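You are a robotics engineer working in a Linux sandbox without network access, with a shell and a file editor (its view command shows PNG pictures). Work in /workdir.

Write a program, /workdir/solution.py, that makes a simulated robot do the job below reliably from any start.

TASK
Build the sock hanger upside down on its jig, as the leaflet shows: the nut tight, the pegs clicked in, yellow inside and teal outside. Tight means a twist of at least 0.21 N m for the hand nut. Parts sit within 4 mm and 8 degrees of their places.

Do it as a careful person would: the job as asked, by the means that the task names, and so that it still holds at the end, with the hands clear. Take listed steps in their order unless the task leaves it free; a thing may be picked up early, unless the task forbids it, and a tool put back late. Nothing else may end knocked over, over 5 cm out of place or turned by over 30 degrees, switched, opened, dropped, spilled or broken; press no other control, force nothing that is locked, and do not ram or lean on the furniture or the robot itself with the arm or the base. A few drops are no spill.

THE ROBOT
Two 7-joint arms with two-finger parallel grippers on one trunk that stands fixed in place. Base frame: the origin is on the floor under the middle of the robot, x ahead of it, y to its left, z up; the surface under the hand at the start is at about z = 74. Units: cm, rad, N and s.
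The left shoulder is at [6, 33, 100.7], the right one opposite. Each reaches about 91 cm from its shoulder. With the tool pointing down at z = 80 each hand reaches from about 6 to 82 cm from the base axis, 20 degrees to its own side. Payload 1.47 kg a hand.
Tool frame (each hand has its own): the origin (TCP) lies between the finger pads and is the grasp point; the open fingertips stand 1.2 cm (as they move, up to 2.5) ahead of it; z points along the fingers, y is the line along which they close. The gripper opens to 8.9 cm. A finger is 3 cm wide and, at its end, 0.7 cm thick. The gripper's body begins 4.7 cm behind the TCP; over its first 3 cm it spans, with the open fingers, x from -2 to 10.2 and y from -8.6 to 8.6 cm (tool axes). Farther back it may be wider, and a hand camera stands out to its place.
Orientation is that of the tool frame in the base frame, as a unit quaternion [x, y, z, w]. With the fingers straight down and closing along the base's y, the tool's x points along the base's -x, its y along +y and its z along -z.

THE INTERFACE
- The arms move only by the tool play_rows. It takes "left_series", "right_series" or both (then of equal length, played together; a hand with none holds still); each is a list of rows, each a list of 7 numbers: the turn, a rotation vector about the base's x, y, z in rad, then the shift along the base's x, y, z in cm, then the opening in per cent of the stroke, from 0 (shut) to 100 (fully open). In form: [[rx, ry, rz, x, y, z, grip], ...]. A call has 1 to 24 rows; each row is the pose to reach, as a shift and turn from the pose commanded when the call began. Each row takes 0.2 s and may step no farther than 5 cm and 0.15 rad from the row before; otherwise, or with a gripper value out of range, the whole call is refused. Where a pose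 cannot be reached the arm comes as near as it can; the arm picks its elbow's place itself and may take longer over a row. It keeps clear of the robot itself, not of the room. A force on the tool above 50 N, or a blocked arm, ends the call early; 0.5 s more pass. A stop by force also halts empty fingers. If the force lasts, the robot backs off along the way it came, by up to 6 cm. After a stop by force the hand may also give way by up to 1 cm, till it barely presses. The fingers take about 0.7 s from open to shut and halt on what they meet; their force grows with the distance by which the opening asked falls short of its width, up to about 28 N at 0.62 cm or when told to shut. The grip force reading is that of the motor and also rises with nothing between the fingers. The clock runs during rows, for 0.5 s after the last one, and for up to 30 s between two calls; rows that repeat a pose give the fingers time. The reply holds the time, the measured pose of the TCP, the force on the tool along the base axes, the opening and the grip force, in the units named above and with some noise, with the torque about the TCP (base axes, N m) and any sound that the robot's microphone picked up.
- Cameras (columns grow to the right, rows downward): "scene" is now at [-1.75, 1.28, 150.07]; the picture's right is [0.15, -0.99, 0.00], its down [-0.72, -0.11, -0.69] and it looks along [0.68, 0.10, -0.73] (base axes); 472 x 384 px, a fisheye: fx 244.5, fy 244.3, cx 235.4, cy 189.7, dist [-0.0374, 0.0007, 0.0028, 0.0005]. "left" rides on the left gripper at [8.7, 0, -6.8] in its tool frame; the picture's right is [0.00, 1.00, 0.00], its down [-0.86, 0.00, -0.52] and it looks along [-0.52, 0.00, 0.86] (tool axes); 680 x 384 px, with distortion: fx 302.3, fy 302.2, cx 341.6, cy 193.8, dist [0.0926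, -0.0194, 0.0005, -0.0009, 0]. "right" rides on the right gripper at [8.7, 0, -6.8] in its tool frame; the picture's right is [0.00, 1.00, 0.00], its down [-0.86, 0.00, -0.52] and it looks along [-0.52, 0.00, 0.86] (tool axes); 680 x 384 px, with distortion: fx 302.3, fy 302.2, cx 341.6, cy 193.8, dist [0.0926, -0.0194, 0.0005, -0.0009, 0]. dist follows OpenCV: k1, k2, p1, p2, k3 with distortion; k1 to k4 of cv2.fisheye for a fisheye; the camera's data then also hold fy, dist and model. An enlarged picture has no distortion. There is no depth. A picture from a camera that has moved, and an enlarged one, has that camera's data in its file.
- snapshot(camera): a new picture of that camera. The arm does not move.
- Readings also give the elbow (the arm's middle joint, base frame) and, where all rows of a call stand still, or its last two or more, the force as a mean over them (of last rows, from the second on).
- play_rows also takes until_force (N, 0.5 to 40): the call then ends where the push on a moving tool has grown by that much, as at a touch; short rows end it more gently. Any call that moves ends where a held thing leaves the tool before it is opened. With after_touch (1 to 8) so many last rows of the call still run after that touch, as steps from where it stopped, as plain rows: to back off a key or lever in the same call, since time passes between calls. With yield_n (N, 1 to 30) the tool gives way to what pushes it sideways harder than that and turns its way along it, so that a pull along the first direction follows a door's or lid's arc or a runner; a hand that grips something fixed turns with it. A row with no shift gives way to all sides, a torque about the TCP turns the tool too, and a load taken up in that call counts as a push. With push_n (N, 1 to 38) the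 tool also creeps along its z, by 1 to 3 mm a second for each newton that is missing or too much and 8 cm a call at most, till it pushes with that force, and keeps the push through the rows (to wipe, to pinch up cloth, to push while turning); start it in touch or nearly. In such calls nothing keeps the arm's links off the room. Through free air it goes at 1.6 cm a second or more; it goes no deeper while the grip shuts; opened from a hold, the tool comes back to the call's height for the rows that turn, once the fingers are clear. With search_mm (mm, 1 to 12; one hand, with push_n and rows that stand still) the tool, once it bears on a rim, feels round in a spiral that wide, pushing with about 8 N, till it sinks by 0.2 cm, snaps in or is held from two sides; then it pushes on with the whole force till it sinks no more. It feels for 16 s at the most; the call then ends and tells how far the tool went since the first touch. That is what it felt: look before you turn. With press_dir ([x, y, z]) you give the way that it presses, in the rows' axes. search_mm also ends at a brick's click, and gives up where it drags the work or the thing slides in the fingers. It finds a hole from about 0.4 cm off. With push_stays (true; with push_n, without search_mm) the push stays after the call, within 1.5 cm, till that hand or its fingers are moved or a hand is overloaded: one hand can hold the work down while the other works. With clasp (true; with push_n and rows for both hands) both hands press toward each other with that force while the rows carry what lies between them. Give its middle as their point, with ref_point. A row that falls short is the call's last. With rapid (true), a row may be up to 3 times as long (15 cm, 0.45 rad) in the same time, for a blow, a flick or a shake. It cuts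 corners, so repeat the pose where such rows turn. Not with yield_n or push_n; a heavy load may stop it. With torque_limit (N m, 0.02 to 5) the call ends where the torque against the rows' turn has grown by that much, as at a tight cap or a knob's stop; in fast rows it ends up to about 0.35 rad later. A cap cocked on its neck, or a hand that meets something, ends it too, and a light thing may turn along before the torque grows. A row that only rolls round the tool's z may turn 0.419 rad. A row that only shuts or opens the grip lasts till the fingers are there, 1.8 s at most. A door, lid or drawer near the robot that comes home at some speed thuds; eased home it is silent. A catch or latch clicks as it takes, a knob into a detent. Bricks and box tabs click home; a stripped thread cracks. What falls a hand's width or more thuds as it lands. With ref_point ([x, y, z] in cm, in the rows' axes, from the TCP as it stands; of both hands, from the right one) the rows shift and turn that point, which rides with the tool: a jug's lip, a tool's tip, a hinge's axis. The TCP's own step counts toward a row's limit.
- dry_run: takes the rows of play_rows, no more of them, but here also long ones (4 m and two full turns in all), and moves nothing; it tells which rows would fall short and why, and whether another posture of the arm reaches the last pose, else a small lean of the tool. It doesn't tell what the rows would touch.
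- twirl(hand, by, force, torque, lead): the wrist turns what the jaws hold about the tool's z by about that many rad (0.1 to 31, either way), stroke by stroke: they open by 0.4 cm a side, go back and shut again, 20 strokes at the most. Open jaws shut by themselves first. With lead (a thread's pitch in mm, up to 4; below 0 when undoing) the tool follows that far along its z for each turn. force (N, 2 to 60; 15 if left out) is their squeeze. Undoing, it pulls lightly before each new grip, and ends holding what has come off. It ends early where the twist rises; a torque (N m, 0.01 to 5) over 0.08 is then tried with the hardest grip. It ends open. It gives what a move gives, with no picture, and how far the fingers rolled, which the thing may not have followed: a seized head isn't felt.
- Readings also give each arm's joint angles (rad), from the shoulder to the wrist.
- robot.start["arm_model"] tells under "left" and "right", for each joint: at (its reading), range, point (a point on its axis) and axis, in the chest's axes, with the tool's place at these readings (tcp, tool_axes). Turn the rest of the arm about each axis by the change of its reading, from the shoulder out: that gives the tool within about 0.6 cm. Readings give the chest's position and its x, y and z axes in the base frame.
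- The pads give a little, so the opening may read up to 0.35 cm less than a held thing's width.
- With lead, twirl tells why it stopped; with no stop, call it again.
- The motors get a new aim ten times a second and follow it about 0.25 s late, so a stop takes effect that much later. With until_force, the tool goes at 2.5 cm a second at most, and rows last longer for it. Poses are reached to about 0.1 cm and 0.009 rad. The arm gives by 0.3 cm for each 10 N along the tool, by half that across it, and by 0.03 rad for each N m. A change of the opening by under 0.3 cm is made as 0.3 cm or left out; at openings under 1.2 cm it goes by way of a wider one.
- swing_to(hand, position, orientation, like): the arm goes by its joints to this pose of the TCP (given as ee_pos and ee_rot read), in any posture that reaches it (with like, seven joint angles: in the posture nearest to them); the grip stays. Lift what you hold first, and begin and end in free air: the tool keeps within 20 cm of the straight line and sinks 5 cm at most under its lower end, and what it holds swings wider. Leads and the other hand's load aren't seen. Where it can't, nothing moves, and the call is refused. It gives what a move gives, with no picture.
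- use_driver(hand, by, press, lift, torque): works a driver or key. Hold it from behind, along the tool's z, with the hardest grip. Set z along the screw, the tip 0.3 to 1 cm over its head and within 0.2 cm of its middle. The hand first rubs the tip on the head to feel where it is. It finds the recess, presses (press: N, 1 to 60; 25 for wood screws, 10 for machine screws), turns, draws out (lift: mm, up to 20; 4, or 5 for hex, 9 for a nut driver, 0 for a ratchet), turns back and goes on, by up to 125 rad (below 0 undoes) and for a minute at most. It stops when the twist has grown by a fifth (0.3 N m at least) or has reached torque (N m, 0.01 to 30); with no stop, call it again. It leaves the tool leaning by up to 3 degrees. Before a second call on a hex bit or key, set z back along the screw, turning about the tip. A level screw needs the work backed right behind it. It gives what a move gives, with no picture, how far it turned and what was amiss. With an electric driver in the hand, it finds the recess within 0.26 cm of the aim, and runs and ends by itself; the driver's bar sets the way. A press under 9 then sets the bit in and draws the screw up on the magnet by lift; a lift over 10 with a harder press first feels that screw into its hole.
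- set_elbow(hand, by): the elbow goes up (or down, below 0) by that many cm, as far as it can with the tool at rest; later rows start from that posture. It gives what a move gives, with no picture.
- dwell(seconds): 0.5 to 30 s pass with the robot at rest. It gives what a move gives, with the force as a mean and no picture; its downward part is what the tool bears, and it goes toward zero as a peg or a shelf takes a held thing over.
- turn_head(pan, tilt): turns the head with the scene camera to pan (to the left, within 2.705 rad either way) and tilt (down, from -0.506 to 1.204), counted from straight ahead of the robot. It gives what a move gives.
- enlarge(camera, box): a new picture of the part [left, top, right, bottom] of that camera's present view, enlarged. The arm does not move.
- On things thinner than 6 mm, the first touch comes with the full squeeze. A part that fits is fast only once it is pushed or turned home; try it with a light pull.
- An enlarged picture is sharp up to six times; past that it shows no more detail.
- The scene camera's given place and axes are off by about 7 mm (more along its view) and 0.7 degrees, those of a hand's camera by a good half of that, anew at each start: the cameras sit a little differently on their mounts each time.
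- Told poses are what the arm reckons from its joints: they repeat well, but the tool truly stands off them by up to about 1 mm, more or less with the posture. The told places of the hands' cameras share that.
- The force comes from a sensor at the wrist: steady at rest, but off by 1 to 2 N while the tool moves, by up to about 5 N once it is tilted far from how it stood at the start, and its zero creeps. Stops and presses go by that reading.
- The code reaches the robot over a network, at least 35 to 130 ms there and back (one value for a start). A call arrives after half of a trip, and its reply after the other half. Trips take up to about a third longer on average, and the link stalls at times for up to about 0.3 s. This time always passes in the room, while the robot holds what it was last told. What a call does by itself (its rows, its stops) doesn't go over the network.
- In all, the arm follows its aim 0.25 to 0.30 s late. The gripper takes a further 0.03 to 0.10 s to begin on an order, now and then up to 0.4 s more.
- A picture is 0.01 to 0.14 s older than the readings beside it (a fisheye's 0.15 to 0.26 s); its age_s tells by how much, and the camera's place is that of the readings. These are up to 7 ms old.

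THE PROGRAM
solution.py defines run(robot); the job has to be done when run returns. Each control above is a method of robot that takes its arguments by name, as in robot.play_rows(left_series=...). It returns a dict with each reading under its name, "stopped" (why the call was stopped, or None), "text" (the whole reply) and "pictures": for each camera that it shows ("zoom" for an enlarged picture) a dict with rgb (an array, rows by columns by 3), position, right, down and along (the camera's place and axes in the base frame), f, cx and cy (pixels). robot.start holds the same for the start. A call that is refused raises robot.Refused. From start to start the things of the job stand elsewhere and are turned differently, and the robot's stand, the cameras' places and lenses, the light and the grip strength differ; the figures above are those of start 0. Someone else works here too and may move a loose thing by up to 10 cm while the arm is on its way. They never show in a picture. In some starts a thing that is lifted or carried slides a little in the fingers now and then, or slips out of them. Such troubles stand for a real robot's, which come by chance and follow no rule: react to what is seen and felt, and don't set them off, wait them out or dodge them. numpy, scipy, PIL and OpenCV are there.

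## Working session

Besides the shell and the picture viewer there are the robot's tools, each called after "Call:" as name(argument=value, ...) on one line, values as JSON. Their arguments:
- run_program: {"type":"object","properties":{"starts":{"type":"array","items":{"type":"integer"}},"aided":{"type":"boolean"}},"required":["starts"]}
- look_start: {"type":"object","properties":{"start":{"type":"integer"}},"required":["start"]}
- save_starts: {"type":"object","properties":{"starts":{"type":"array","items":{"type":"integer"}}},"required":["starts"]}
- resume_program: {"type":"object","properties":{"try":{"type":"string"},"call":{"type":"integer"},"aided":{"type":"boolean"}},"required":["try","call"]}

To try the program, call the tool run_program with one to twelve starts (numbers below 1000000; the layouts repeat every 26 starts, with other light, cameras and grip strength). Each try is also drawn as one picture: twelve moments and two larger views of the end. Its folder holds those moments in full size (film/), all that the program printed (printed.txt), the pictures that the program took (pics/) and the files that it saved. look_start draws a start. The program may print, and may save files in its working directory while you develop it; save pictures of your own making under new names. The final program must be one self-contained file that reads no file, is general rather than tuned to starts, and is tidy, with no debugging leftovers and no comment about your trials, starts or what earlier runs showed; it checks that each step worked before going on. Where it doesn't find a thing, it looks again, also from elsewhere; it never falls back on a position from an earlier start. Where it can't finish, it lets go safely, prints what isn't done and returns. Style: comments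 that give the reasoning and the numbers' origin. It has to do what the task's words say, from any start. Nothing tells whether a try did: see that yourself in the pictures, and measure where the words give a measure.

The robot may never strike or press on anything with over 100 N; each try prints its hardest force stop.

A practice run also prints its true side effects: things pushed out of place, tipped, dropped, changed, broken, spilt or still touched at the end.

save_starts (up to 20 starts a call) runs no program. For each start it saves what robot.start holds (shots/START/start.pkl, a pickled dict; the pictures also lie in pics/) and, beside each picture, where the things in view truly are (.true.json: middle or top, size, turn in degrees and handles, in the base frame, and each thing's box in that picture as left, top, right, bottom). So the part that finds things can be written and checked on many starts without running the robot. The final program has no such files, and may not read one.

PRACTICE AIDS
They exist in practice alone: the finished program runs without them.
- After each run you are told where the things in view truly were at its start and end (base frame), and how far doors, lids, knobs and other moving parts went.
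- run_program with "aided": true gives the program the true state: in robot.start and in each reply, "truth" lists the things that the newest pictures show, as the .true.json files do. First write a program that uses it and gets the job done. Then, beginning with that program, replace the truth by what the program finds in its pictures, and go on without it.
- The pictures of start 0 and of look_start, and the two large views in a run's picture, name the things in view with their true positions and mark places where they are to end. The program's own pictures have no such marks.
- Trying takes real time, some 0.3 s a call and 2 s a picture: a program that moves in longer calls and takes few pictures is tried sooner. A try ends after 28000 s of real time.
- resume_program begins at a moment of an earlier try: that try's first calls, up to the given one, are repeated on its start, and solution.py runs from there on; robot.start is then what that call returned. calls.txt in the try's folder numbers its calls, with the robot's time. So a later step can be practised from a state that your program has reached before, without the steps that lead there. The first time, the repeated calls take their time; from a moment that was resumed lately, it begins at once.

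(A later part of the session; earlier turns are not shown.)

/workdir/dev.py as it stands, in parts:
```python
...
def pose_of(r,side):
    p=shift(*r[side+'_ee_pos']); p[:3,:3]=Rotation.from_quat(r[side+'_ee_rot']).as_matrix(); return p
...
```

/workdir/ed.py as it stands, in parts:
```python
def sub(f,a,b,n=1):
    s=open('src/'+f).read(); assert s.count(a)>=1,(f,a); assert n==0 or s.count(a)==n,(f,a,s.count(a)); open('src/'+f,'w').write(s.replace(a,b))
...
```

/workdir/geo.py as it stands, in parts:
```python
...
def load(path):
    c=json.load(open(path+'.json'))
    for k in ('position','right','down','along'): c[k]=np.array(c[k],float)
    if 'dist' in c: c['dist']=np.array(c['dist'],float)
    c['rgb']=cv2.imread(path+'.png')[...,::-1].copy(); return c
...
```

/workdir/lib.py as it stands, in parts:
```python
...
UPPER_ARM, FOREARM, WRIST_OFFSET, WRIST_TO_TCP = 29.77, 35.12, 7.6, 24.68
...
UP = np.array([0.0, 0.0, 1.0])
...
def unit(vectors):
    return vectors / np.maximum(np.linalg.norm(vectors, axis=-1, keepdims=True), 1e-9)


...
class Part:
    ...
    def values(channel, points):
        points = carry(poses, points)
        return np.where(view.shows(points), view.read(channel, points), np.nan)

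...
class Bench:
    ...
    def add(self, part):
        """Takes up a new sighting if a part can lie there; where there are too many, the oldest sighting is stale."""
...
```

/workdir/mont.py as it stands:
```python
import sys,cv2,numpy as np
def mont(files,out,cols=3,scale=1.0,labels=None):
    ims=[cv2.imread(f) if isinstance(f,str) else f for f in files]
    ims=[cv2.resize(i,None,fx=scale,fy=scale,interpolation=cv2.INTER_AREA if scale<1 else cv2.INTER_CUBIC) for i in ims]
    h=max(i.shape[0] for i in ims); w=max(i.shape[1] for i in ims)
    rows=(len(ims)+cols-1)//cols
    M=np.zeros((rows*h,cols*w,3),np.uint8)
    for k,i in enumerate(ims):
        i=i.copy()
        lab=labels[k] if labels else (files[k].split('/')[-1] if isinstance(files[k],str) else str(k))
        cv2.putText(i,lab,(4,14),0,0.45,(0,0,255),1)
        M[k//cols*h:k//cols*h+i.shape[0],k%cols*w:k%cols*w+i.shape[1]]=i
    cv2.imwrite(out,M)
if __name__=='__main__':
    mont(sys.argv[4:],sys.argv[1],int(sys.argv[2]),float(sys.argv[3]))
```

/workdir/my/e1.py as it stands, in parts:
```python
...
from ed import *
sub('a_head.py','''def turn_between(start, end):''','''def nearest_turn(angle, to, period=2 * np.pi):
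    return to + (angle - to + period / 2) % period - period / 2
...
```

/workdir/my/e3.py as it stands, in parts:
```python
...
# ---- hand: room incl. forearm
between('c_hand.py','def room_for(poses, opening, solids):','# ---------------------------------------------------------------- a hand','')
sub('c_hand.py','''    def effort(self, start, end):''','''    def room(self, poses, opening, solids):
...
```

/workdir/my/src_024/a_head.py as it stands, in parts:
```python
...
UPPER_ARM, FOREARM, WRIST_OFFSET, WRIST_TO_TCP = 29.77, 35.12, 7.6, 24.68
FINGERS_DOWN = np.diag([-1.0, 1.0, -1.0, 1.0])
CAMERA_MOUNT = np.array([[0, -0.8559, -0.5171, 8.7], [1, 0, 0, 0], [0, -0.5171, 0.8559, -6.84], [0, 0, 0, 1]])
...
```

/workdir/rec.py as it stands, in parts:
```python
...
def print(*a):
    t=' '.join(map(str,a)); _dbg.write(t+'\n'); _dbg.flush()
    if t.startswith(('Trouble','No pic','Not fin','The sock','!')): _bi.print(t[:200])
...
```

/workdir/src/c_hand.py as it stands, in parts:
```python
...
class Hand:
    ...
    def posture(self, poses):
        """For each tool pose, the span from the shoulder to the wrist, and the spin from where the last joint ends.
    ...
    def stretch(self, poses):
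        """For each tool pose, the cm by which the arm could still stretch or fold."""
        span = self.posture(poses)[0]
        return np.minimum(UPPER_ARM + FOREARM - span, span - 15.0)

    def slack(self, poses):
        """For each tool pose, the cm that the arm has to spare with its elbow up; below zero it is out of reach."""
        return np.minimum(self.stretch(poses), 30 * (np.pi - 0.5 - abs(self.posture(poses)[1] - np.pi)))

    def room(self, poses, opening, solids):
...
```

```bash
cd /workdir; cat dev.py; cat ed.py; ls runs | tail -30; cat > my/bend.py <<'E'
import sys,glob; sys.path.insert(0,'/workdir')
from dev import *
rows=[]
for run in sorted(glob.glob('runs/02[67]*')):
    try: L=pickle.load(open(run+'/log.pkl','rb'))
    except Exception as e: print(run,e); continue
    st=L[0][2]
    for i,(n,k,r) in enumerate(L):
        for s in('left','right'):
            if s+'_ee_pos' in r and (s+'_series' in k):
                sh=np.add(st['chest position'],st['arm_model'][s]['point'][1])
                rows.append((run[5:],i,s,sh,pose_of(r,s),np.array(r[s+'_joint angles']),np.array(r[s+'_elbow'])))
    del L
pickle.dump(rows,open('my/bend.pkl','wb')); print(len(rows))
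st=pickle.load(open('shots/0/start.pkl','rb')); print(st['arm_model']['left'])
E
python3 my/bend.py
```

```text
import pickle, numpy as np, cv2
from lib import *
from mont import mont
def pose_of(r,side):
    p=shift(*r[side+'_ee_pos']); p[:3,:3]=Rotation.from_quat(r[side+'_ee_rot']).as_matrix(); return p
def views_of(path,mounts=None):
    """list of (call index, side, kind, View)"""
    L=pickle.load(open(path,'rb')); out=[]; last=L[0][2]
    for i,(n,k,r) in enumerate(L):
        if isinstance(r,dict) and 'left_ee_pos' in r: last=r
        if n in('snapshot','enlarge'):
            side=k['camera']; key=side if n=='snapshot' else 'zoom'
            if side=='scene': out.append((i,side,key,View(r['pictures'][key]))); continue
            out.append((i,side,key,View(r['pictures'][key],pose_of(last,side),(mounts or {}).get(side,CAMERA_MOUNT),last[side+'_grip_width'])))
    return L,out
def bgr(v): return np.ascontiguousarray(np.clip(v.rgb,0,255).astype(np.uint8)[...,::-1])
def dots(im,px,col=(0,0,255),s=1,r=1):
    for p in np.reshape(px,(-1,2)):
        if abs(p).max()<5000: cv2.circle(im,(int(round((p[0]+.5)*s*16-8)),int(round((p[1]+.5)*s*16-8))),int(r*16),col,-1,cv2.LINE_AA,4)
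    return im
def show_edges(v,edges,pose,s=1,span=None):
    im=cv2.resize(bgr(v),None,fx=s,fy=s,interpolation=cv2.INTER_CUBIC)
    for e in edges:
        dots(im,v.project(carry(pose,e.points)),(0,0,255),s,0.8)
        if span: dots(im,e.find(v,pose,span)[1],(0,255,0),s,0.6)
    return im
np.set_printoptions(precision=3,suppress=True,linewidth=170)
def calibrated_views(run):
    L=pickle.load(open(run+'/log.pkl','rb')); mounts={}
    class R:
        def __init__(s,r): s.start=r
        def snapshot(s,camera): return s.start
    S=run.rstrip('/').split('start')[-1]
    import os
    r=pickle.load(open(f'shots/{S}/start.pkl','rb')) if os.path.exists(f'shots/{S}') else L[0][2]
    for s in ('left','right'):
        h=Hand(R(r),s); h.calibrate(); mounts[s]=h.mount
    L,V=views_of(run+'/log.pkl',mounts)
    return L,{i:v for i,s,k,v in V}
def crop(im,px,m=30):
    lo=np.maximum(px.min(0)-m,0).astype(int); hi=(px.max(0)+m).astype(int); return im[lo[1]:hi[1],lo[0]:hi[0]]
def hcat(ims):
    H=max(i.shape[0] for i in ims); return np.hstack([np.pad(i,((0,H-i.shape[0]),(0,4),(0,0))) for i in ims])
def vcat(ims):
    W=max(i.shape[1] for i in ims); return np.vstack([np.pad(i,((0,4),(0,W-i.shape[1]),(0,0))) for i in ims])
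def sub(f,a,b,n=1):
    s=open('src/'+f).read(); assert s.count(a)>=1,(f,a); assert n==0 or s.count(a)==n,(f,a,s.count(a)); open('src/'+f,'w').write(s.replace(a,b))
def between(f,a,b,new):
    s=open('src/'+f).read(); i=s.index(a); j=s.index(b,i) if b else len(s); open('src/'+f,'w').write(s[:i]+new+s[j:])
024_start0
025_start109
025_start110
025_start112
025_start116
025_start117
025_start118
025_start119
025_start122
025_start123
025_start124
025_start127
025_start128
026_start109
026_start116
027_start106
027_start107
027_start110
027_start112
027_start117
027_start118
027_start119
027_start122
027_start123
027_start124
027_start127
027_start128
028_start106
029_start5
029_start6
5537
{'at': [0.9629, -0.43127, -0.31748, 2.06193, -0.13579, 1.49522, -2.46406], 'range': [[-3.05433, 3.05433], [-2.02458, 2.05949], [-3.05433, 3.05433], [-0.05236, 3.15905], [-3.05433, 3.05433], [-1.65806, 3.10669], [-3.05433, 3.05433]], 'point': [[6.0, 33.0, 0.0], [6.0, 33.0, 0.0], [-0.99, 43.05, 26.62], [2.94, 40.27, 28.7], [30.53, 19.12, 33.68], [30.53, 19.12, 33.68], [36.43, 14.37, 23.96]], 'axis': [[0.0, 0.0, -1.0], [0.8209, 0.5711, 0.0], [0.2387, -0.3431, -0.9085], [0.6179, 0.7754, -0.1305], [-0.7732, 0.6293, 0.0783], [0.6316, 0.7753, 0.0045], [-0.0007, -0.0052, 1.0]], 'slides': [False, False, False, False, False, False, False], 'tcp': [36.44, 14.45, 8.98], 'tool_axes': [[-1.0, 0.0061, -0.0007], [0.0061, 1.0, 0.0052], [0.0007, 0.0052, -1.0]]}
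```

```bash
cd /workdir; cat > my/bend2.py <<'E'
import sys; sys.path.insert(0,'/workdir')
from dev import *
rows=pickle.load(open('my/bend.pkl','rb'))
def bend(sh,poses):
    a=poses[...,:3,2]; W=poses[...,:3,3]-WRIST_TO_TCP*a
    n=unit(np.cross(UP,W-sh))
    F=W+WRIST_OFFSET*np.cross(n,a)
    d=np.linalg.norm(F-sh,axis=-1); u=unit(F-sh)
    ang=np.arccos(np.clip((FOREARM**2+d**2-UPPER_ARM**2)/(2*FOREARM*d),-1,1))
    f=u*np.cos(ang)[...,None]+np.cross(n,u)*np.sin(ang)[...,None]
    return np.arctan2((np.cross(f,a)*n).sum(-1),(f*a).sum(-1)), (a*n).sum(-1)
P=np.array([r[4] for r in rows]); J=np.array([r[5] for r in rows]); S=np.array([r[3] for r in rows])
p,side=bend(S,P)
ok=abs(J[:,4])<1.2
print(np.percentile((p-J[:,5]*np.cos(J[:,4]))[ok],[1,10,50,90,99]))
for lo in np.arange(-0.6,2.4,0.2):
    m=(p>=lo)&(p<lo+.2)
    if m.any(): print('%.1f'%lo,m.sum(),'j6',np.percentile(J[m,5],[0,50,100]).round(2),'|j5|',np.percentile(abs(J[m,4]),[0,50,90,100]).round(2),'side',np.percentile(abs(side[m]),[50,100]).round(2))
print()
last=None
for r,pp,ss in zip(rows,p,side):
    if (r[5][5]<0.25 or abs(r[5][4])>1.3 or pp<0.35):
        key=r[0],r[2]
        if last and last[0]==key and r[1]-last[1]<6: continue
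        last=key,r[1]
        print(r[0],r[1],r[2],'p %.2f side %.2f'%(pp,ss),r[5].round(2),'lean %.2f'%np.arccos(-r[4][2,2].clip(-1,1)),r[4][:3,3].round(0))
E
python3 my/bend2.py
```

```text
[0.208 0.222 0.227 0.282 0.42 ]
-0.6 5 j6 [0.23 0.29 0.31] |j5| [2.69 2.73 2.74 2.74] side [0.18 0.2 ]
-0.4 6 j6 [-0.79  0.81  0.83] |j5| [1.39 1.85 1.89 1.89] side [0.77 0.78]
-0.2 22 j6 [-0.8   0.24  0.81] |j5| [0.36 1.73 2.   2.03] side [0.38 0.79]
0.0 5 j6 [-0.15  0.8   0.84] |j5| [0.17 1.59 1.67 1.68] side [0.76 0.79]
0.2 26 j6 [-0.56  0.22  0.59] |j5| [0.06 0.8  2.28 2.29] side [0.52 0.64]
0.4 114 j6 [-0.64  0.37  0.71] |j5| [0.   0.52 1.07 2.71] side [0.31 0.66]
0.6 307 j6 [0.38 0.5  1.34] |j5| [0.   0.23 0.63 1.43] side [0.03 0.87]
0.8 814 j6 [-1.43  0.7   1.32] |j5| [0.   0.12 0.52 2.26] side [0.01 0.87]
1.0 1730 j6 [-1.64  0.9   1.2 ] |j5| [0.   0.13 0.54 2.78] side [0.01 0.85]
1.2 1645 j6 [-1.63  1.09  1.46] |j5| [0.   0.21 0.52 2.78] side [0.   0.78]
1.4 723 j6 [-1.4   1.24  1.74] |j5| [0.   0.27 3.06 3.06] side [0.01 0.86]
1.6 76 j6 [1.38 1.46 1.61] |j5| [0.03 0.16 0.54 0.72] side [0.17 0.48]
1.8 34 j6 [1.52 1.66 1.78] |j5| [0.03 0.14 0.42 0.65] side [0.23 0.47]
2.0 10 j6 [1.74 1.78 2.01] |j5| [0.22 0.4  0.43 0.47] side [0.42 0.52]
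2.2 2 j6 [1.87 1.88 1.9 ] |j5| [0.37 0.37 0.37 0.37] side [0.5 0.5]

026_start109 81 left p -0.03 side 0.02 [ 0.68  0.56 -0.24  1.92 -0.47 -0.26  0.53] lean 0.90 [66. -4. 91.]
026_start109 87 left p -0.04 side 0.04 [ 0.72  0.55 -0.27  1.95 -0.43 -0.27  0.51] lean 0.90 [66. -4. 91.]
026_start109 104 right p 0.01 side 0.79 [-0.67 -0.05  0.71  2.52  1.68  0.84 -2.36] lean 1.05 [ 51. -18.  91.]
026_start109 110 right p 0.03 side 0.79 [-0.64 -0.03  0.69  2.51  1.66  0.84 -2.35] lean 1.04 [ 51. -18.  91.]
027_start106 92 left p -0.46 side 0.20 [ 0.47  0.12 -0.22  2.49 -2.69  0.23  2.85] lean 0.75 [49. 22. 80.]
027_start106 98 left p 0.44 side -0.60 [ 2.1  -0.52 -2.07  2.04 -2.71 -0.54  1.65] lean 0.75 [51. 21. 91.]
027_start106 104 left p 0.25 side -0.62 [ 2.3  -0.56 -2.41  2.14 -2.28 -0.49  1.1 ] lean 0.76 [51. 21. 85.]
027_start106 110 left p 1.57 side -0.09 [ 2.1  -0.05 -3.08  1.78 -3.05 -1.33  2.28] lean 0.09 [ 27.  60. 104.]
027_start106 116 left p 1.58 side -0.08 [ 2.09 -0.04 -3.08  1.79 -3.06 -1.33  2.28] lean 0.08 [ 26.  60. 104.]
027_start106 122 left p 1.58 side -0.08 [ 2.09 -0.04 -3.08  1.79 -3.06 -1.33  2.28] lean 0.08 [ 26.  60. 104.]
027_start106 128 left p 1.58 side -0.08 [ 2.09 -0.04 -3.08  1.79 -3.06 -1.33  2.28] lean 0.08 [ 26.  60. 104.]
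027_start106 134 left p 1.58 side -0.08 [ 2.09 -0.04 -3.08  1.79 -3.06 -1.33  2.28] lean 0.08 [ 26.  60. 104.]
027_start106 140 left p 1.58 side -0.08 [ 2.09 -0.04 -3.08  1.79 -3.06 -1.33  2.28] lean 0.08 [ 26.  60. 104.]
027_start106 146 left p 1.58 side -0.08 [ 2.09 -0.04 -3.08  1.79 -3.06 -1.33  2.28] lean 0.08 [ 26.  60. 104.]
027_start106 152 left p 1.58 side -0.08 [ 2.09 -0.04 -3.08  1.79 -3.06 -1.33  2.28] lean 0.08 [ 26.  60. 104.]
027_start106 158 left p 1.58 side -0.08 [ 2.09 -0.04 -3.08  1.79 -3.06 -1.33  2.28] lean 0.08 [ 26.  60. 104.]
027_start106 164 left p 1.58 side -0.08 [ 2.09 -0.04 -3.08  1.79 -3.06 -1.33  2.28] lean 0.08 [ 26.  60. 104.]
027_start106 170 left p 1.58 side -0.08 [ 2.09 -0.04 -3.08  1.79 -3.06 -1.33  2.28] lean 0.08 [ 26.  60. 104.]
027_start106 176 left p 1.58 side -0.08 [ 2.09 -0.04 -3.08  1.79 -3.06 -1.33  2.28] lean 0.08 [ 26.  60. 104.]
027_start106 182 left p 1.58 side -0.08 [ 2.09 -0.04 -3.08  1.79 -3.06 -1.33  2.28] lean 0.08 [ 26.  60. 104.]
027_start106 188 left p 1.58 side -0.08 [ 2.09 -0.04 -3.08  1.79 -3.06 -1.33  2.28] lean 0.08 [ 26.  60. 104.]
027_start106 194 left p 1.58 side -0.08 [ 2.09 -0.04 -3.08  1.79 -3.06 -1.33  2.28] lean 0.08 [ 26.  60. 104.]
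027_start106 200 left p 1.58 side -0.08 [ 2.09 -0.04 -3.08  1.79 -3.06 -1.33  2.28] lean 0.08 [ 26.  60. 104.]
027_start106 206 left p 1.58 side -0.08 [ 2.09 -0.04 -3.08  1.79 -3.06 -1.33  2.28] lean 0.08 [ 26.  60. 104.]
027_start106 212 left p 1.58 side -0.08 [ 2.09 -0.04 -3.08  1.79 -3.06 -1.33  2.28] lean 0.08 [ 26.  60. 104.]
027_start106 218 left p 1.58 side -0.08 [ 2.09 -0.04 -3.08  1.79 -3.06 -1.33  2.28] lean 0.08 [ 26.  60. 104.]
027_start106 224 left p 1.58 side -0.08 [ 2.09 -0.04 -3.08  1.79 -3.06 -1.33  2.28] lean 0.08 [ 26.  60. 104.]
027_start106 230 left p 1.58 side -0.08 [ 2.09 -0.04 -3.08  1.79 -3.06 -1.33  2.28] lean 0.08 [ 26.  60. 104.]
027_start106 236 left p 1.58 side -0.08 [ 2.09 -0.04 -3.08  1.79 -3.06 -1.33  2.28] lean 0.08 [ 26.  60. 104.]
027_start106 242 left p 1.58 side -0.08 [ 2.09 -0.04 -3.08  1.79 -3.06 -1.33  2.28] lean 0.08 [ 26.  60. 104.]
027_start106 248 left p 1.58 side -0.08 [ 2.09 -0.04 -3.08  1.79 -3.06 -1.33  2.28] lean 0.08 [ 26.  60. 104.]
027_start106 254 left p 1.58 side -0.08 [ 2.09 -0.04 -3.08  1.79 -3.06 -1.33  2.28] lean 0.08 [ 26.  60. 104.]
027_start110 75 left p -0.91 side 0.60 [ 0.26  0.15  0.41  2.75 -2.39  0.88  2.9 ] lean 1.04 [43. 14. 79.]
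027_start110 81 left p -0.90 side 0.55 [ 0.23  0.22  0.37  2.64 -2.46  0.86  2.86] lean 1.06 [47. 14. 79.]
027_start110 87 left p 1.48 side 0.86 [ 0.9   0.79  0.55  1.64 -1.35  1.65  2.46] lean 1.10 [ 39. -13.  85.]
027_start117 72 left p -0.97 side 0.07 [-0.16  0.79  0.5   2.57  0.16 -1.23 -0.36] lean 1.05 [55. 19. 79.]
027_start117 78 left p -0.06 side -0.77 [-1.01  0.61  0.9   2.35 -1.68 -0.55  0.44] lean 1.05 [51. 16. 91.]
027_start117 84 left p -0.22 side -0.76 [-0.52  0.6   0.38  2.37 -1.4  -0.78  0.17] lean 1.03 [52. 16. 85.]
027_start117 90 left p 1.10 side 0.00 [ 0.6   1.09 -0.42  0.77 -2.77 -1.34  2.4 ] lean 0.00 [56.  8. 84.]
027_start117 96 left p 1.25 side 0.00 [ 0.62  1.15 -0.75  0.55 -2.48 -1.58  2.34] lean 0.01 [56.  8. 91.]
027_start117 102 left p 1.24 side 0.01 [ 0.63  1.15 -0.78  0.56 -2.45 -1.57  2.34] lean 0.01 [56.  8. 90.]
027_start117 108 left p 1.15 side -0.19 [ 0.44  1.03 -0.67  0.42 -2.35 -1.56  2.3 ] lean 0.30 [ 60.   9. 100.]
027_start117 114 left p 1.12 side -0.23 [ 0.72  1.01 -1.15  0.83 -1.96 -1.56  2.09] lean 0.31 [58.  7. 99.]
027_start117 120 left p 0.95 side -0.12 [ 0.45  1.08 -0.8   0.42 -2.26 -1.43  2.57] lean 0.38 [64. 10. 98.]
027_start117 126 left p 1.15 side -0.17 [ 0.5   1.05 -0.85  0.49 -2.21 -1.57  1.42] lean 0.27 [59.  9. 98.]
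027_start119 76 left p -0.73 side 0.33 [ 0.53 -0.23  0.09  2.73 -2.64  0.44  2.83] lean 1.05 [42. 10. 89.]
027_start119 82 left p -1.08 side 0.28 [ 0.53  0.3   0.09  2.6  -2.83  0.82  3.02] lean 1.05 [46.  9. 77.]
027_start119 88 left p 0.78 side 0.87 [ 0.96  0.42  0.63  2.21 -1.43  1.34  2.54] lean 1.05 [ 26. -11.  84.]
027_start122 41 left p 0.39 side -0.02 [ 0.41  0.53  0.08  1.85 -0.06  0.17  0.01] lean 0.60 [67.  1. 88.]
027_start122 378 right p 0.45 side -0.04 [ 0.61  0.83 -0.03  1.33 -0.07  0.23  0.11] lean 0.75 [73. 11. 91.]
027_start122 384 right p 0.42 side -0.03 [ 0.6   0.84 -0.03  1.34 -0.06  0.2   0.1 ] lean 0.76 [73. 11. 90.]
027_start122 390 right p 0.44 side -0.03 [ 0.6   0.84 -0.02  1.33 -0.07  0.22  0.1 ] lean 0.75 [73. 11. 90.]
027_start122 396 right p 0.41 side -0.04 [ 0.6   0.85 -0.03  1.35 -0.07  0.19  0.11] lean 0.76 [73. 11. 89.]
027_start123 31 left p -0.01 side 0.37 [ 0.4  -0.02 -0.26  2.66 -1.74  0.26 -1.  ] lean 0.60 [45. 26. 81.]
027_start123 37 left p -0.11 side 0.36 [ 0.38  0.14 -0.26  2.55 -1.92  0.24 -0.81] lean 0.60 [48. 27. 79.]
027_start123 81 left p 0.27 side 0.52 [ 0.75  1.13 -0.65  1.31 -0.5   0.18  1.36] lean 0.90 [82. 11. 80.]
027_start123 113 right p 0.13 side -0.76 [ 1.15 -0.19 -0.22  2.62 -1.59  0.8   2.28] lean 0.99 [41. -6. 92.]
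027_start123 119 right p -0.31 side -0.78 [ 1.13  0.05 -0.2   2.63 -1.89  0.83  2.63] lean 1.05 [41. -6. 85.]
027_start124 388 right p 0.42 side -0.09 [ 0.47  0.86  0.12  1.31 -0.53  0.25  0.52] lean 0.76 [74. 10. 90.]
027_start127 123 left p 0.41 side 0.05 [ 0.31 -0.45  0.03  2.81 -0.11  0.19  0.16] lean 0.60 [45. 19. 95.]
027_start127 129 left p 0.34 side 0.06 [ 0.26 -0.39  0.08  2.82 -0.12  0.12  0.18] lean 0.60 [46. 19. 93.]
027_start127 158 right p 0.30 side 0.58 [0.01 0.39 0.71 2.18 1.1  0.37 1.22] lean 0.75 [46.  7. 85.]
027_start127 215 right p 0.31 side 0.58 [0.01 0.39 0.7  2.18 1.1  0.38 1.22] lean 0.75 [46.  7. 85.]
```

```bash
cd /workdir; cp -r src my/src_029; python3 - <<'E'
from ed import *
sub('c_hand.py','''    def slack(self, poses):
        """For each tool pose, the cm that the arm has to spare with its elbow up; below zero it is out of reach."""
        return np.minimum(self.stretch(poses), 30 * (np.pi - 0.5 - abs(self.posture(poses)[1] - np.pi)))
''','''    def bend(self, poses):
        """For each tool pose, how far the wrist bends down from the forearm's axis, with the elbow up.

        Near zero the fifth joint whirls round, and the wrist may come out of it flipped, with little reach left.
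        """
        axis = poses[..., :3, 2]
        wrist = poses[..., :3, 3] - WRIST_TO_TCP * axis - self.shoulder
        normal = unit(np.cross(UP, wrist))
        wrist = wrist + WRIST_OFFSET * np.cross(normal, axis)
        span = np.linalg.norm(wrist, axis=-1)
        sag = np.arccos(np.clip((FOREARM ** 2 + span ** 2 - UPPER_ARM ** 2) / (2 * FOREARM * span), -1, 1)) + FOREARM_SKEW
        return np.arctan2((np.cross(unit(wrist), axis) * normal).sum(-1), (unit(wrist) * axis).sum(-1)) - sag

    def slack(self, poses):
        """For each tool pose, the cm that the arm has to spare with its elbow up; below zero it is out of reach."""
        spin = np.pi - 0.5 - abs(self.posture(poses)[1] - np.pi)
        return np.minimum(self.stretch(poses), 30 * np.minimum(spin, self.bend(poses) - BMIN))
''')
sub('a_head.py','''FINGERS_DOWN =''','''FOREARM_SKEW = 0.22                                  # of the fifth joint's axis from the line between elbow and wrist
BMIN = float(__import__('os').environ.get('BMIN', 0.05))
FINGERS_DOWN =''')
E
./build.sh rec.py; (BMIN=-9 python3 mock.py $(seq 0 25) > my/m_old.txt &  BMIN=0.05 python3 mock.py $(seq 0 25) > my/m_new.txt; wait); paste -d'\n' my/m_old.txt my/m_new.txt | sed -E 's/ (y[LR] ){6}/ /; s/ (t[LR] ){6}/ /' | cut -c1-260
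```

```text
0 bL bL bL bL bL bL dRl0.45 nR tRl0.15 tRl0.15 tR tR tR tR 1s
0 bL bL bL bL bL bL dRl0.45 nR tRl0.15 tRl0.15 tR tR tR tR 1s
1 bL bLa3 bL bL bR bRl0.60 dR nR 1s
1 bL bLa3 bL bL bR bRl0.60 dR nR 1s
2 bL bLl0.15a1 bL bL bL bLl0.75a2>rest bL dRl0.30 nR yRl0.45 yLl0.15 yLl0.30 yLl0.45 yLl0.45 yR tLl0.45 tLl0.60 tLl0.75 tR tR tR 4s
2 bL bLl0.15a1 bL bL bL bRl0.75a2>rest bR dRl0.30 nR yRl0.45 yRl0.45 yR yR yRl0.45 yR tRl0.75 tRl0.75 tRl0.45 tR tR tR 3s
3 bL bLa2 bLa3 bL bL bL dR nR yR yR yR yR yRl0.30 yL tL tLl0.15 tLl0.15 tLl0.30 tL tLl0.15 2s
3 bL bLa2 bLa3 bL bL bL dR nR yR yR yR yR yRl0.30 yL tL tLl0.15 tLl0.15 tLl0.30 tL tLl0.15 2s
4 bL bL bL bL bL bR dR nR tR tR tR tR tR tLl0.15 2s
4 bL bL bL bL bL bR dR nR tR tR tR tR tR tLl0.15 2s
5 bL bLl0.15 bL bL bRl0.90s0.1>rest bR bLl0.90s0.9 dRl0.15 nR yRl0.30 yRl0.30 yR yR yR yR tRl0.45 tRl0.45 tR tR tR tR 2s
5 bL bLl0.15 bL bL bRl0.90s0.1>rest bR bLl0.75s0.9 dRl0.15 nR yRl0.30 yRl0.30 yR yR yR yR tRl0.45 tRl0.45 tR tR tR tR 2s
6 bRa2 bL bL bLa2 bL bLl1.05a3>rest(4s) bL dR nR 5s
6 bRa2 bL bL bLa2 bL bRl0.75>rest bR dR nR 4s
7 bRa2 bRl0.75 bL bL bLl0.15 bLl0.60 dR nR yRl0.30 yRl0.30 yR yR yR yR tRl0.45 tRl0.45 tR tR tR tR 1s
7 bRa2 bRl0.60 bL bL bLl0.15 bLl0.60 dR nR yRl0.30 yRl0.30 yR yR yR yR tRl0.45 tRl0.45 tR tR tR tR 1s
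8 bR bRl0.30a2 bLl0.60 bL bLl0.30 bLl0.75s0.6 dRl0.45 nRl0.45a3>rest(4s) nR yRl0.15 yRl0.15 yR yR yR yR tRl0.45 tRl0.45 tR tR tR tR 5s
8 bR bRl0.30a2 bLl0.60 bL bLl0.30 bLl0.60s0.6 dRl0.45 nRl0.45a3>rest(4s) nR yRl0.15 yRl0.15 yR yR yR yR tRl0.45 tRl0.45 tR tR tR tR 5s
9 bL bL bL bL bLl0.75>rest bL dLl0.15 nL 2s
9 bL bL bL bL bLl0.75>rest bL dLl0.15 nL 2s
10 bL bL bL bL bL bLl0.45 dR nR tL tL tL tL tLl0.15 tLl0.30 2s
10 bL bL bL bL bL bLl0.45 dR nR tL tL tL tL tLl0.15 tLl0.30 1s
11 bL bL bL bL bL>rest bL bRl0.45a2>rest bR dR nR tRl0.30 tRl0.15 tR tR tR tR 4s
11 bL bL bL bL bL>rest bL bRl0.45a2>rest bR dR nR tRl0.30 tRl0.15 tR tR tR tR 4s
12 bL bL bL bL bLl0.30 bLl0.45s0.1a2>rest(14s) bL dR nR tR tR tRl0.15 tR tR tRl0.15 16s
12 bL bL bL bL bLl0.30 bLl0.45s0.1a2>rest(10s) bL dR nR tR tR tRl0.15 tR tR tRl0.15 12s
13 bR bRl0.45 bLl0.15 bL bLl0.75 bLl1.05a3 dRl0.30 nR yRl0.30 yRl0.30 yRl0.15 yR yR yR tRl0.60 tRl0.45 tRl0.30 tR tR tR 2s
13 bR bRl0.45 bLl0.15 bL bLl0.75 bRl1.05a3 dRl0.30 nR yRl0.30 yRl0.30 yRl0.15 yR yR yR tRl0.60 tRl0.45 tRl0.30 tR tR tR 2s
14 bRl0.15 bR bRl0.60 bRl0.60 bL bLl0.75>rest bRl0.15 dRl0.30 nRl0.15a0>rest nR yR yR yR yR yR yRl0.15 tRl0.30 tRl0.30 tR tR tR tR 3s
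14 bRl0.15 bR bRl0.45 bL bL bLl0.75>rest bRl0.15 dRl0.30 nRl0.15a0>rest nR yR yR yR yR yR yRl0.15 tRl0.30 tRl0.30 tR tR tR tR 3s
15 bL bL bL bL bRl0.45a2>rest bR bRl1.05a3>rest(3s) bR dR nR 7s
15 bL bL bL bL bRl0.45a2>rest bR bRl1.05a3>rest(3s) bR dR nR 7s
16 bR bL bL bL bL bL dR nR tRl0.15 tR tR tR tR tR 1s
16 bR bL bL bL bL bL dR nR tRl0.15 tR tR tR tR tR 1s
17 bL bL bL bL bLl0.75 bLl0.15>rest bL dLl0.45 nR yRl0.30 yRl0.15 yR yR yR yR 3s
17 bL bL bL bL bLl0.75 bLl0.15>rest bL dLl0.45 nR yRl0.30 yRl0.15 yR yR yR yR 2s
18 bLl0.15a3 bL bL bLl0.60 bLl0.45 bLl0.15s0.1a3>rest bL dRl0.15 nR yRl0.45 yRl0.45 yRl0.45 yR yR yR tRl0.75 tRl0.75 tRl0.60 tR tR tR 3s
18 bLl0.15a3 bL bL bLl0.60 bLl0.45 bLl0.15s0.1a3>rest bL dRl0.15 nR yRl0.45 yRl0.45 yRl0.45 yR yR yR tRl0.75 tRl0.75 tRl0.60 tR tR tR 2s
19 bR bRl0.30 bLl0.30 bL bLl0.90 bRl0.75s0.6a5(12s) dRl0.15 nR yRl0.15 yR yR yR yR yR tRl0.45 tRl0.30 tRl0.30 tR tR tR 14s
19 bR bRl0.30 bLl0.30 bL bLl0.75 bRl0.75s0.6a5(10s) dRl0.15 nR yRl0.15 yR yR yR yR yR tRl0.45 tRl0.30 tRl0.30 tR tR tR 12s
20 bL bL bL bLa3 bLl0.15 bL>rest bLl0.15 dR nRl0.75>rest nR yRl0.45 yL yLl0.15 yLl0.30 yLl0.15a2 yLl0.15a2 tLl0.60 tLl0.75 tRl0.45 tR tR tRl0.15(3s) 7s
20 bL bL bL bLa3 bLl0.15 bL>rest bLl0.15 dR nRl0.75>rest nR yRl0.45 yL yLl0.15 yLl0.30 yLl0.15a2 yLl0.15a2 tLl0.60 tLl0.75 tRl0.45 tR tR tRl0.15 7s
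21 bRa2 bR bRl0.45 bRl0.45 bL bLl0.30>rest bL dRl0.45 nR yRl0.15 yR yR yR yR yR tRl0.45 tRl0.30 tRl0.30 tR tR tR 2s
21 bRa2 bR bRl0.45 bRl0.30 bL bLl0.30>rest bL dRl0.45 nR yRl0.15 yR yR yR yR yR tRl0.45 tRl0.30 tRl0.30 tR tR tR 2s
22 bR bRl0.15 bR bRl0.30 bL bLl0.60a2 dR nR yR yR yR yRl0.15 yRl0.45 yRl0.45 2s
22 bR bRl0.15 bR bRl0.30 bL bLl0.60a2 dR nR yR yR yR yRl0.15 yRl0.45 yRl0.45 2s
23 bL bL bL bL bLl0.45 bL dR nRl0.60a3>rest(3s) nR yL yL yL yL yLl0.15 yLs0.3a1(10s) 15s
23 bL bL bL bL bLl0.45 bL dR nRl0.60a3>rest(4s) nR yL yL yL yL yLl0.15 yLs0.3a1(10s) 15s
24 bL bL bL bL bLl0.30 bLl0.60 dR nR>rest nR yRl0.30 yRl0.30 yR yR yR yR tRl0.45 tLl0.15 tLl0.30 tLl0.45 tR tR 4s
24 bL bL bL bL bLl0.30 bLl0.15 dR nR>rest nR yRl0.30 yL yLl0.15 yLl0.15 yLl0.30 yLl0.45 tLl0.30 tLl0.15 tLl0.30 tLl0.45 tR tR 4s
25 bL bL bL bL bRa3 bLl0.45 dR nR tRl0.15 tRl0.15 tR tR tR tR 2s
25 bL bL bL bL bRa3 bL>rest bL dR nR tRl0.15 tRl0.15 tR tR tR tR 2s
```

```bash
cd /workdir; cat > my/slip.py <<'E'
import sys,glob; sys.path.insert(0,'/workdir')
from dev import *
for run in sorted(glob.glob('runs/02[3-7]*')):
    try: L=pickle.load(open(run+'/log.pkl','rb'))
    except Exception as e: continue
    for i,(n,k,r) in enumerate(L):
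        if 'left the tool' in str(r.get('stopped')):
            s='left' if 'left_series' in k else 'right'
            print(run,i,r['stopped'][:100],'heard',r.get('heard'))
            for j in range(i-4,i+2):
                rr=L[j][2]; kk=L[j][1]
                if s+'_ee_pos' in rr: print('   ',j,L[j][0],len(kk.get(s+'_series',[])),rr['t'],rr[s+'_ee_pos'],rr[s+'_grip_width'],kk.get(s+'_series',[[0]*7])[-1][3:6])
            for j in range(i,len(L)):
                T=[t for t in L[j][2].get('truth',[]) if ('arm' in t['name'] and '112' in run or 'swivel' in t['name'] and t.get('tilt',0)>20)]
                if L[j][0]=='snapshot' and T: print('  ',j,[(t['name'],t['centre'],t['yaw'],t.get('tilt')) for t in T]); break
            S=pickle.load(open(run+'/states.pkl','rb')); print('  jig',pickle.loads(list(S.values())[0])['bench']['jig'][:3,3])
E
python3 my/slip.py
```

```text
runs/027_start110 289 stopped in row 8 (right hand): the held thing left the tool; the commanded pose is now the measured  heard None
    285 play_rows 9 533.6 [33.68, -36.35, 81.84] 2.88 [0.054236399832944926, -0.07241858429022585, -4.406705132424406]
    286 play_rows 2 535.0 [33.68, -36.35, 81.85] 1.2 [0.0, 0.0, 0.0]
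    287 play_rows 2 536.1 [33.68, -36.34, 82.87] 1.2 [0.02423639983294379, 0.007581415709772443, 1.0032948675755904]
    288 play_rows 2 537.1 [33.76, -36.32, 83.91] 1.2 [0.02423639983294379, -0.002418584290225567, 0.9832948675755802]
    289 play_rows 11 539.4 [42.95, -17.45, 92.65] 0.0 [9.45935999457027, 26.861619336026628, 11.67329385060792]
    290 play_rows 7 541.5 [50.02, -7.55, 113.24] 3.0 [7.037375830209612, 9.815357007086178, 20.52527914156377]
   291 [('yellow swivel peg', [41.7, -18.6, 74.6], -112.0, 90)]
  jig [50.971 -5.91  81.68 ]
runs/027_start112 79 stopped in row 5 (left hand): the held thing left the tool; the commanded pose is now the measured o heard thud
    75 play_rows 9 130.8 [80.64, 20.95, 77.22] 4.2 [1.529472617384016, 2.0074324535335393, -3.674609095888769]
    76 play_rows 2 132.2 [80.69, 20.91, 77.29] 1.23 [0.0, 0.0, 0.0]
    77 play_rows 1 133.2 [80.55, 20.92, 77.35] 1.23 [-0.060527382615987335, 0.007432453533539274, 0.17539090411122515]
    78 play_rows 2 134.3 [80.64, 20.88, 78.51] 1.23 [0.07947261738401323, -0.0025675464664622893, 1.115390904111237]
    79 play_rows 20 136.2 [78.28, 21.26, 93.69] 0.0 [-8.471844125529216, -16.628529411457805, 19.0]
    80 play_rows 12 139.3 [54.53, -3.47, 111.84] 3.0 [-23.68733021708715, -24.681614157160794, 18.084483417650034]
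   81 [('hanger arm', [68.7, -10.5, 82.4], -29.0, 0), ('hanger arm', [53.4, -1.7, 82.4], 150.0, 0), ('hanger arm', [45.6, 14.5, 74.7], -83.0, 0), ('hanger arm', [73.5, 24.3, 74.7], 49.0, 180), ('hanger arm', [68.6, -1.6, 82.4], 31.0, 0), ('hanger arm', [60.9, 2.7, 82.4], 91.0, 0)]
  jig [60.891 -5.979 81.68 ]
```

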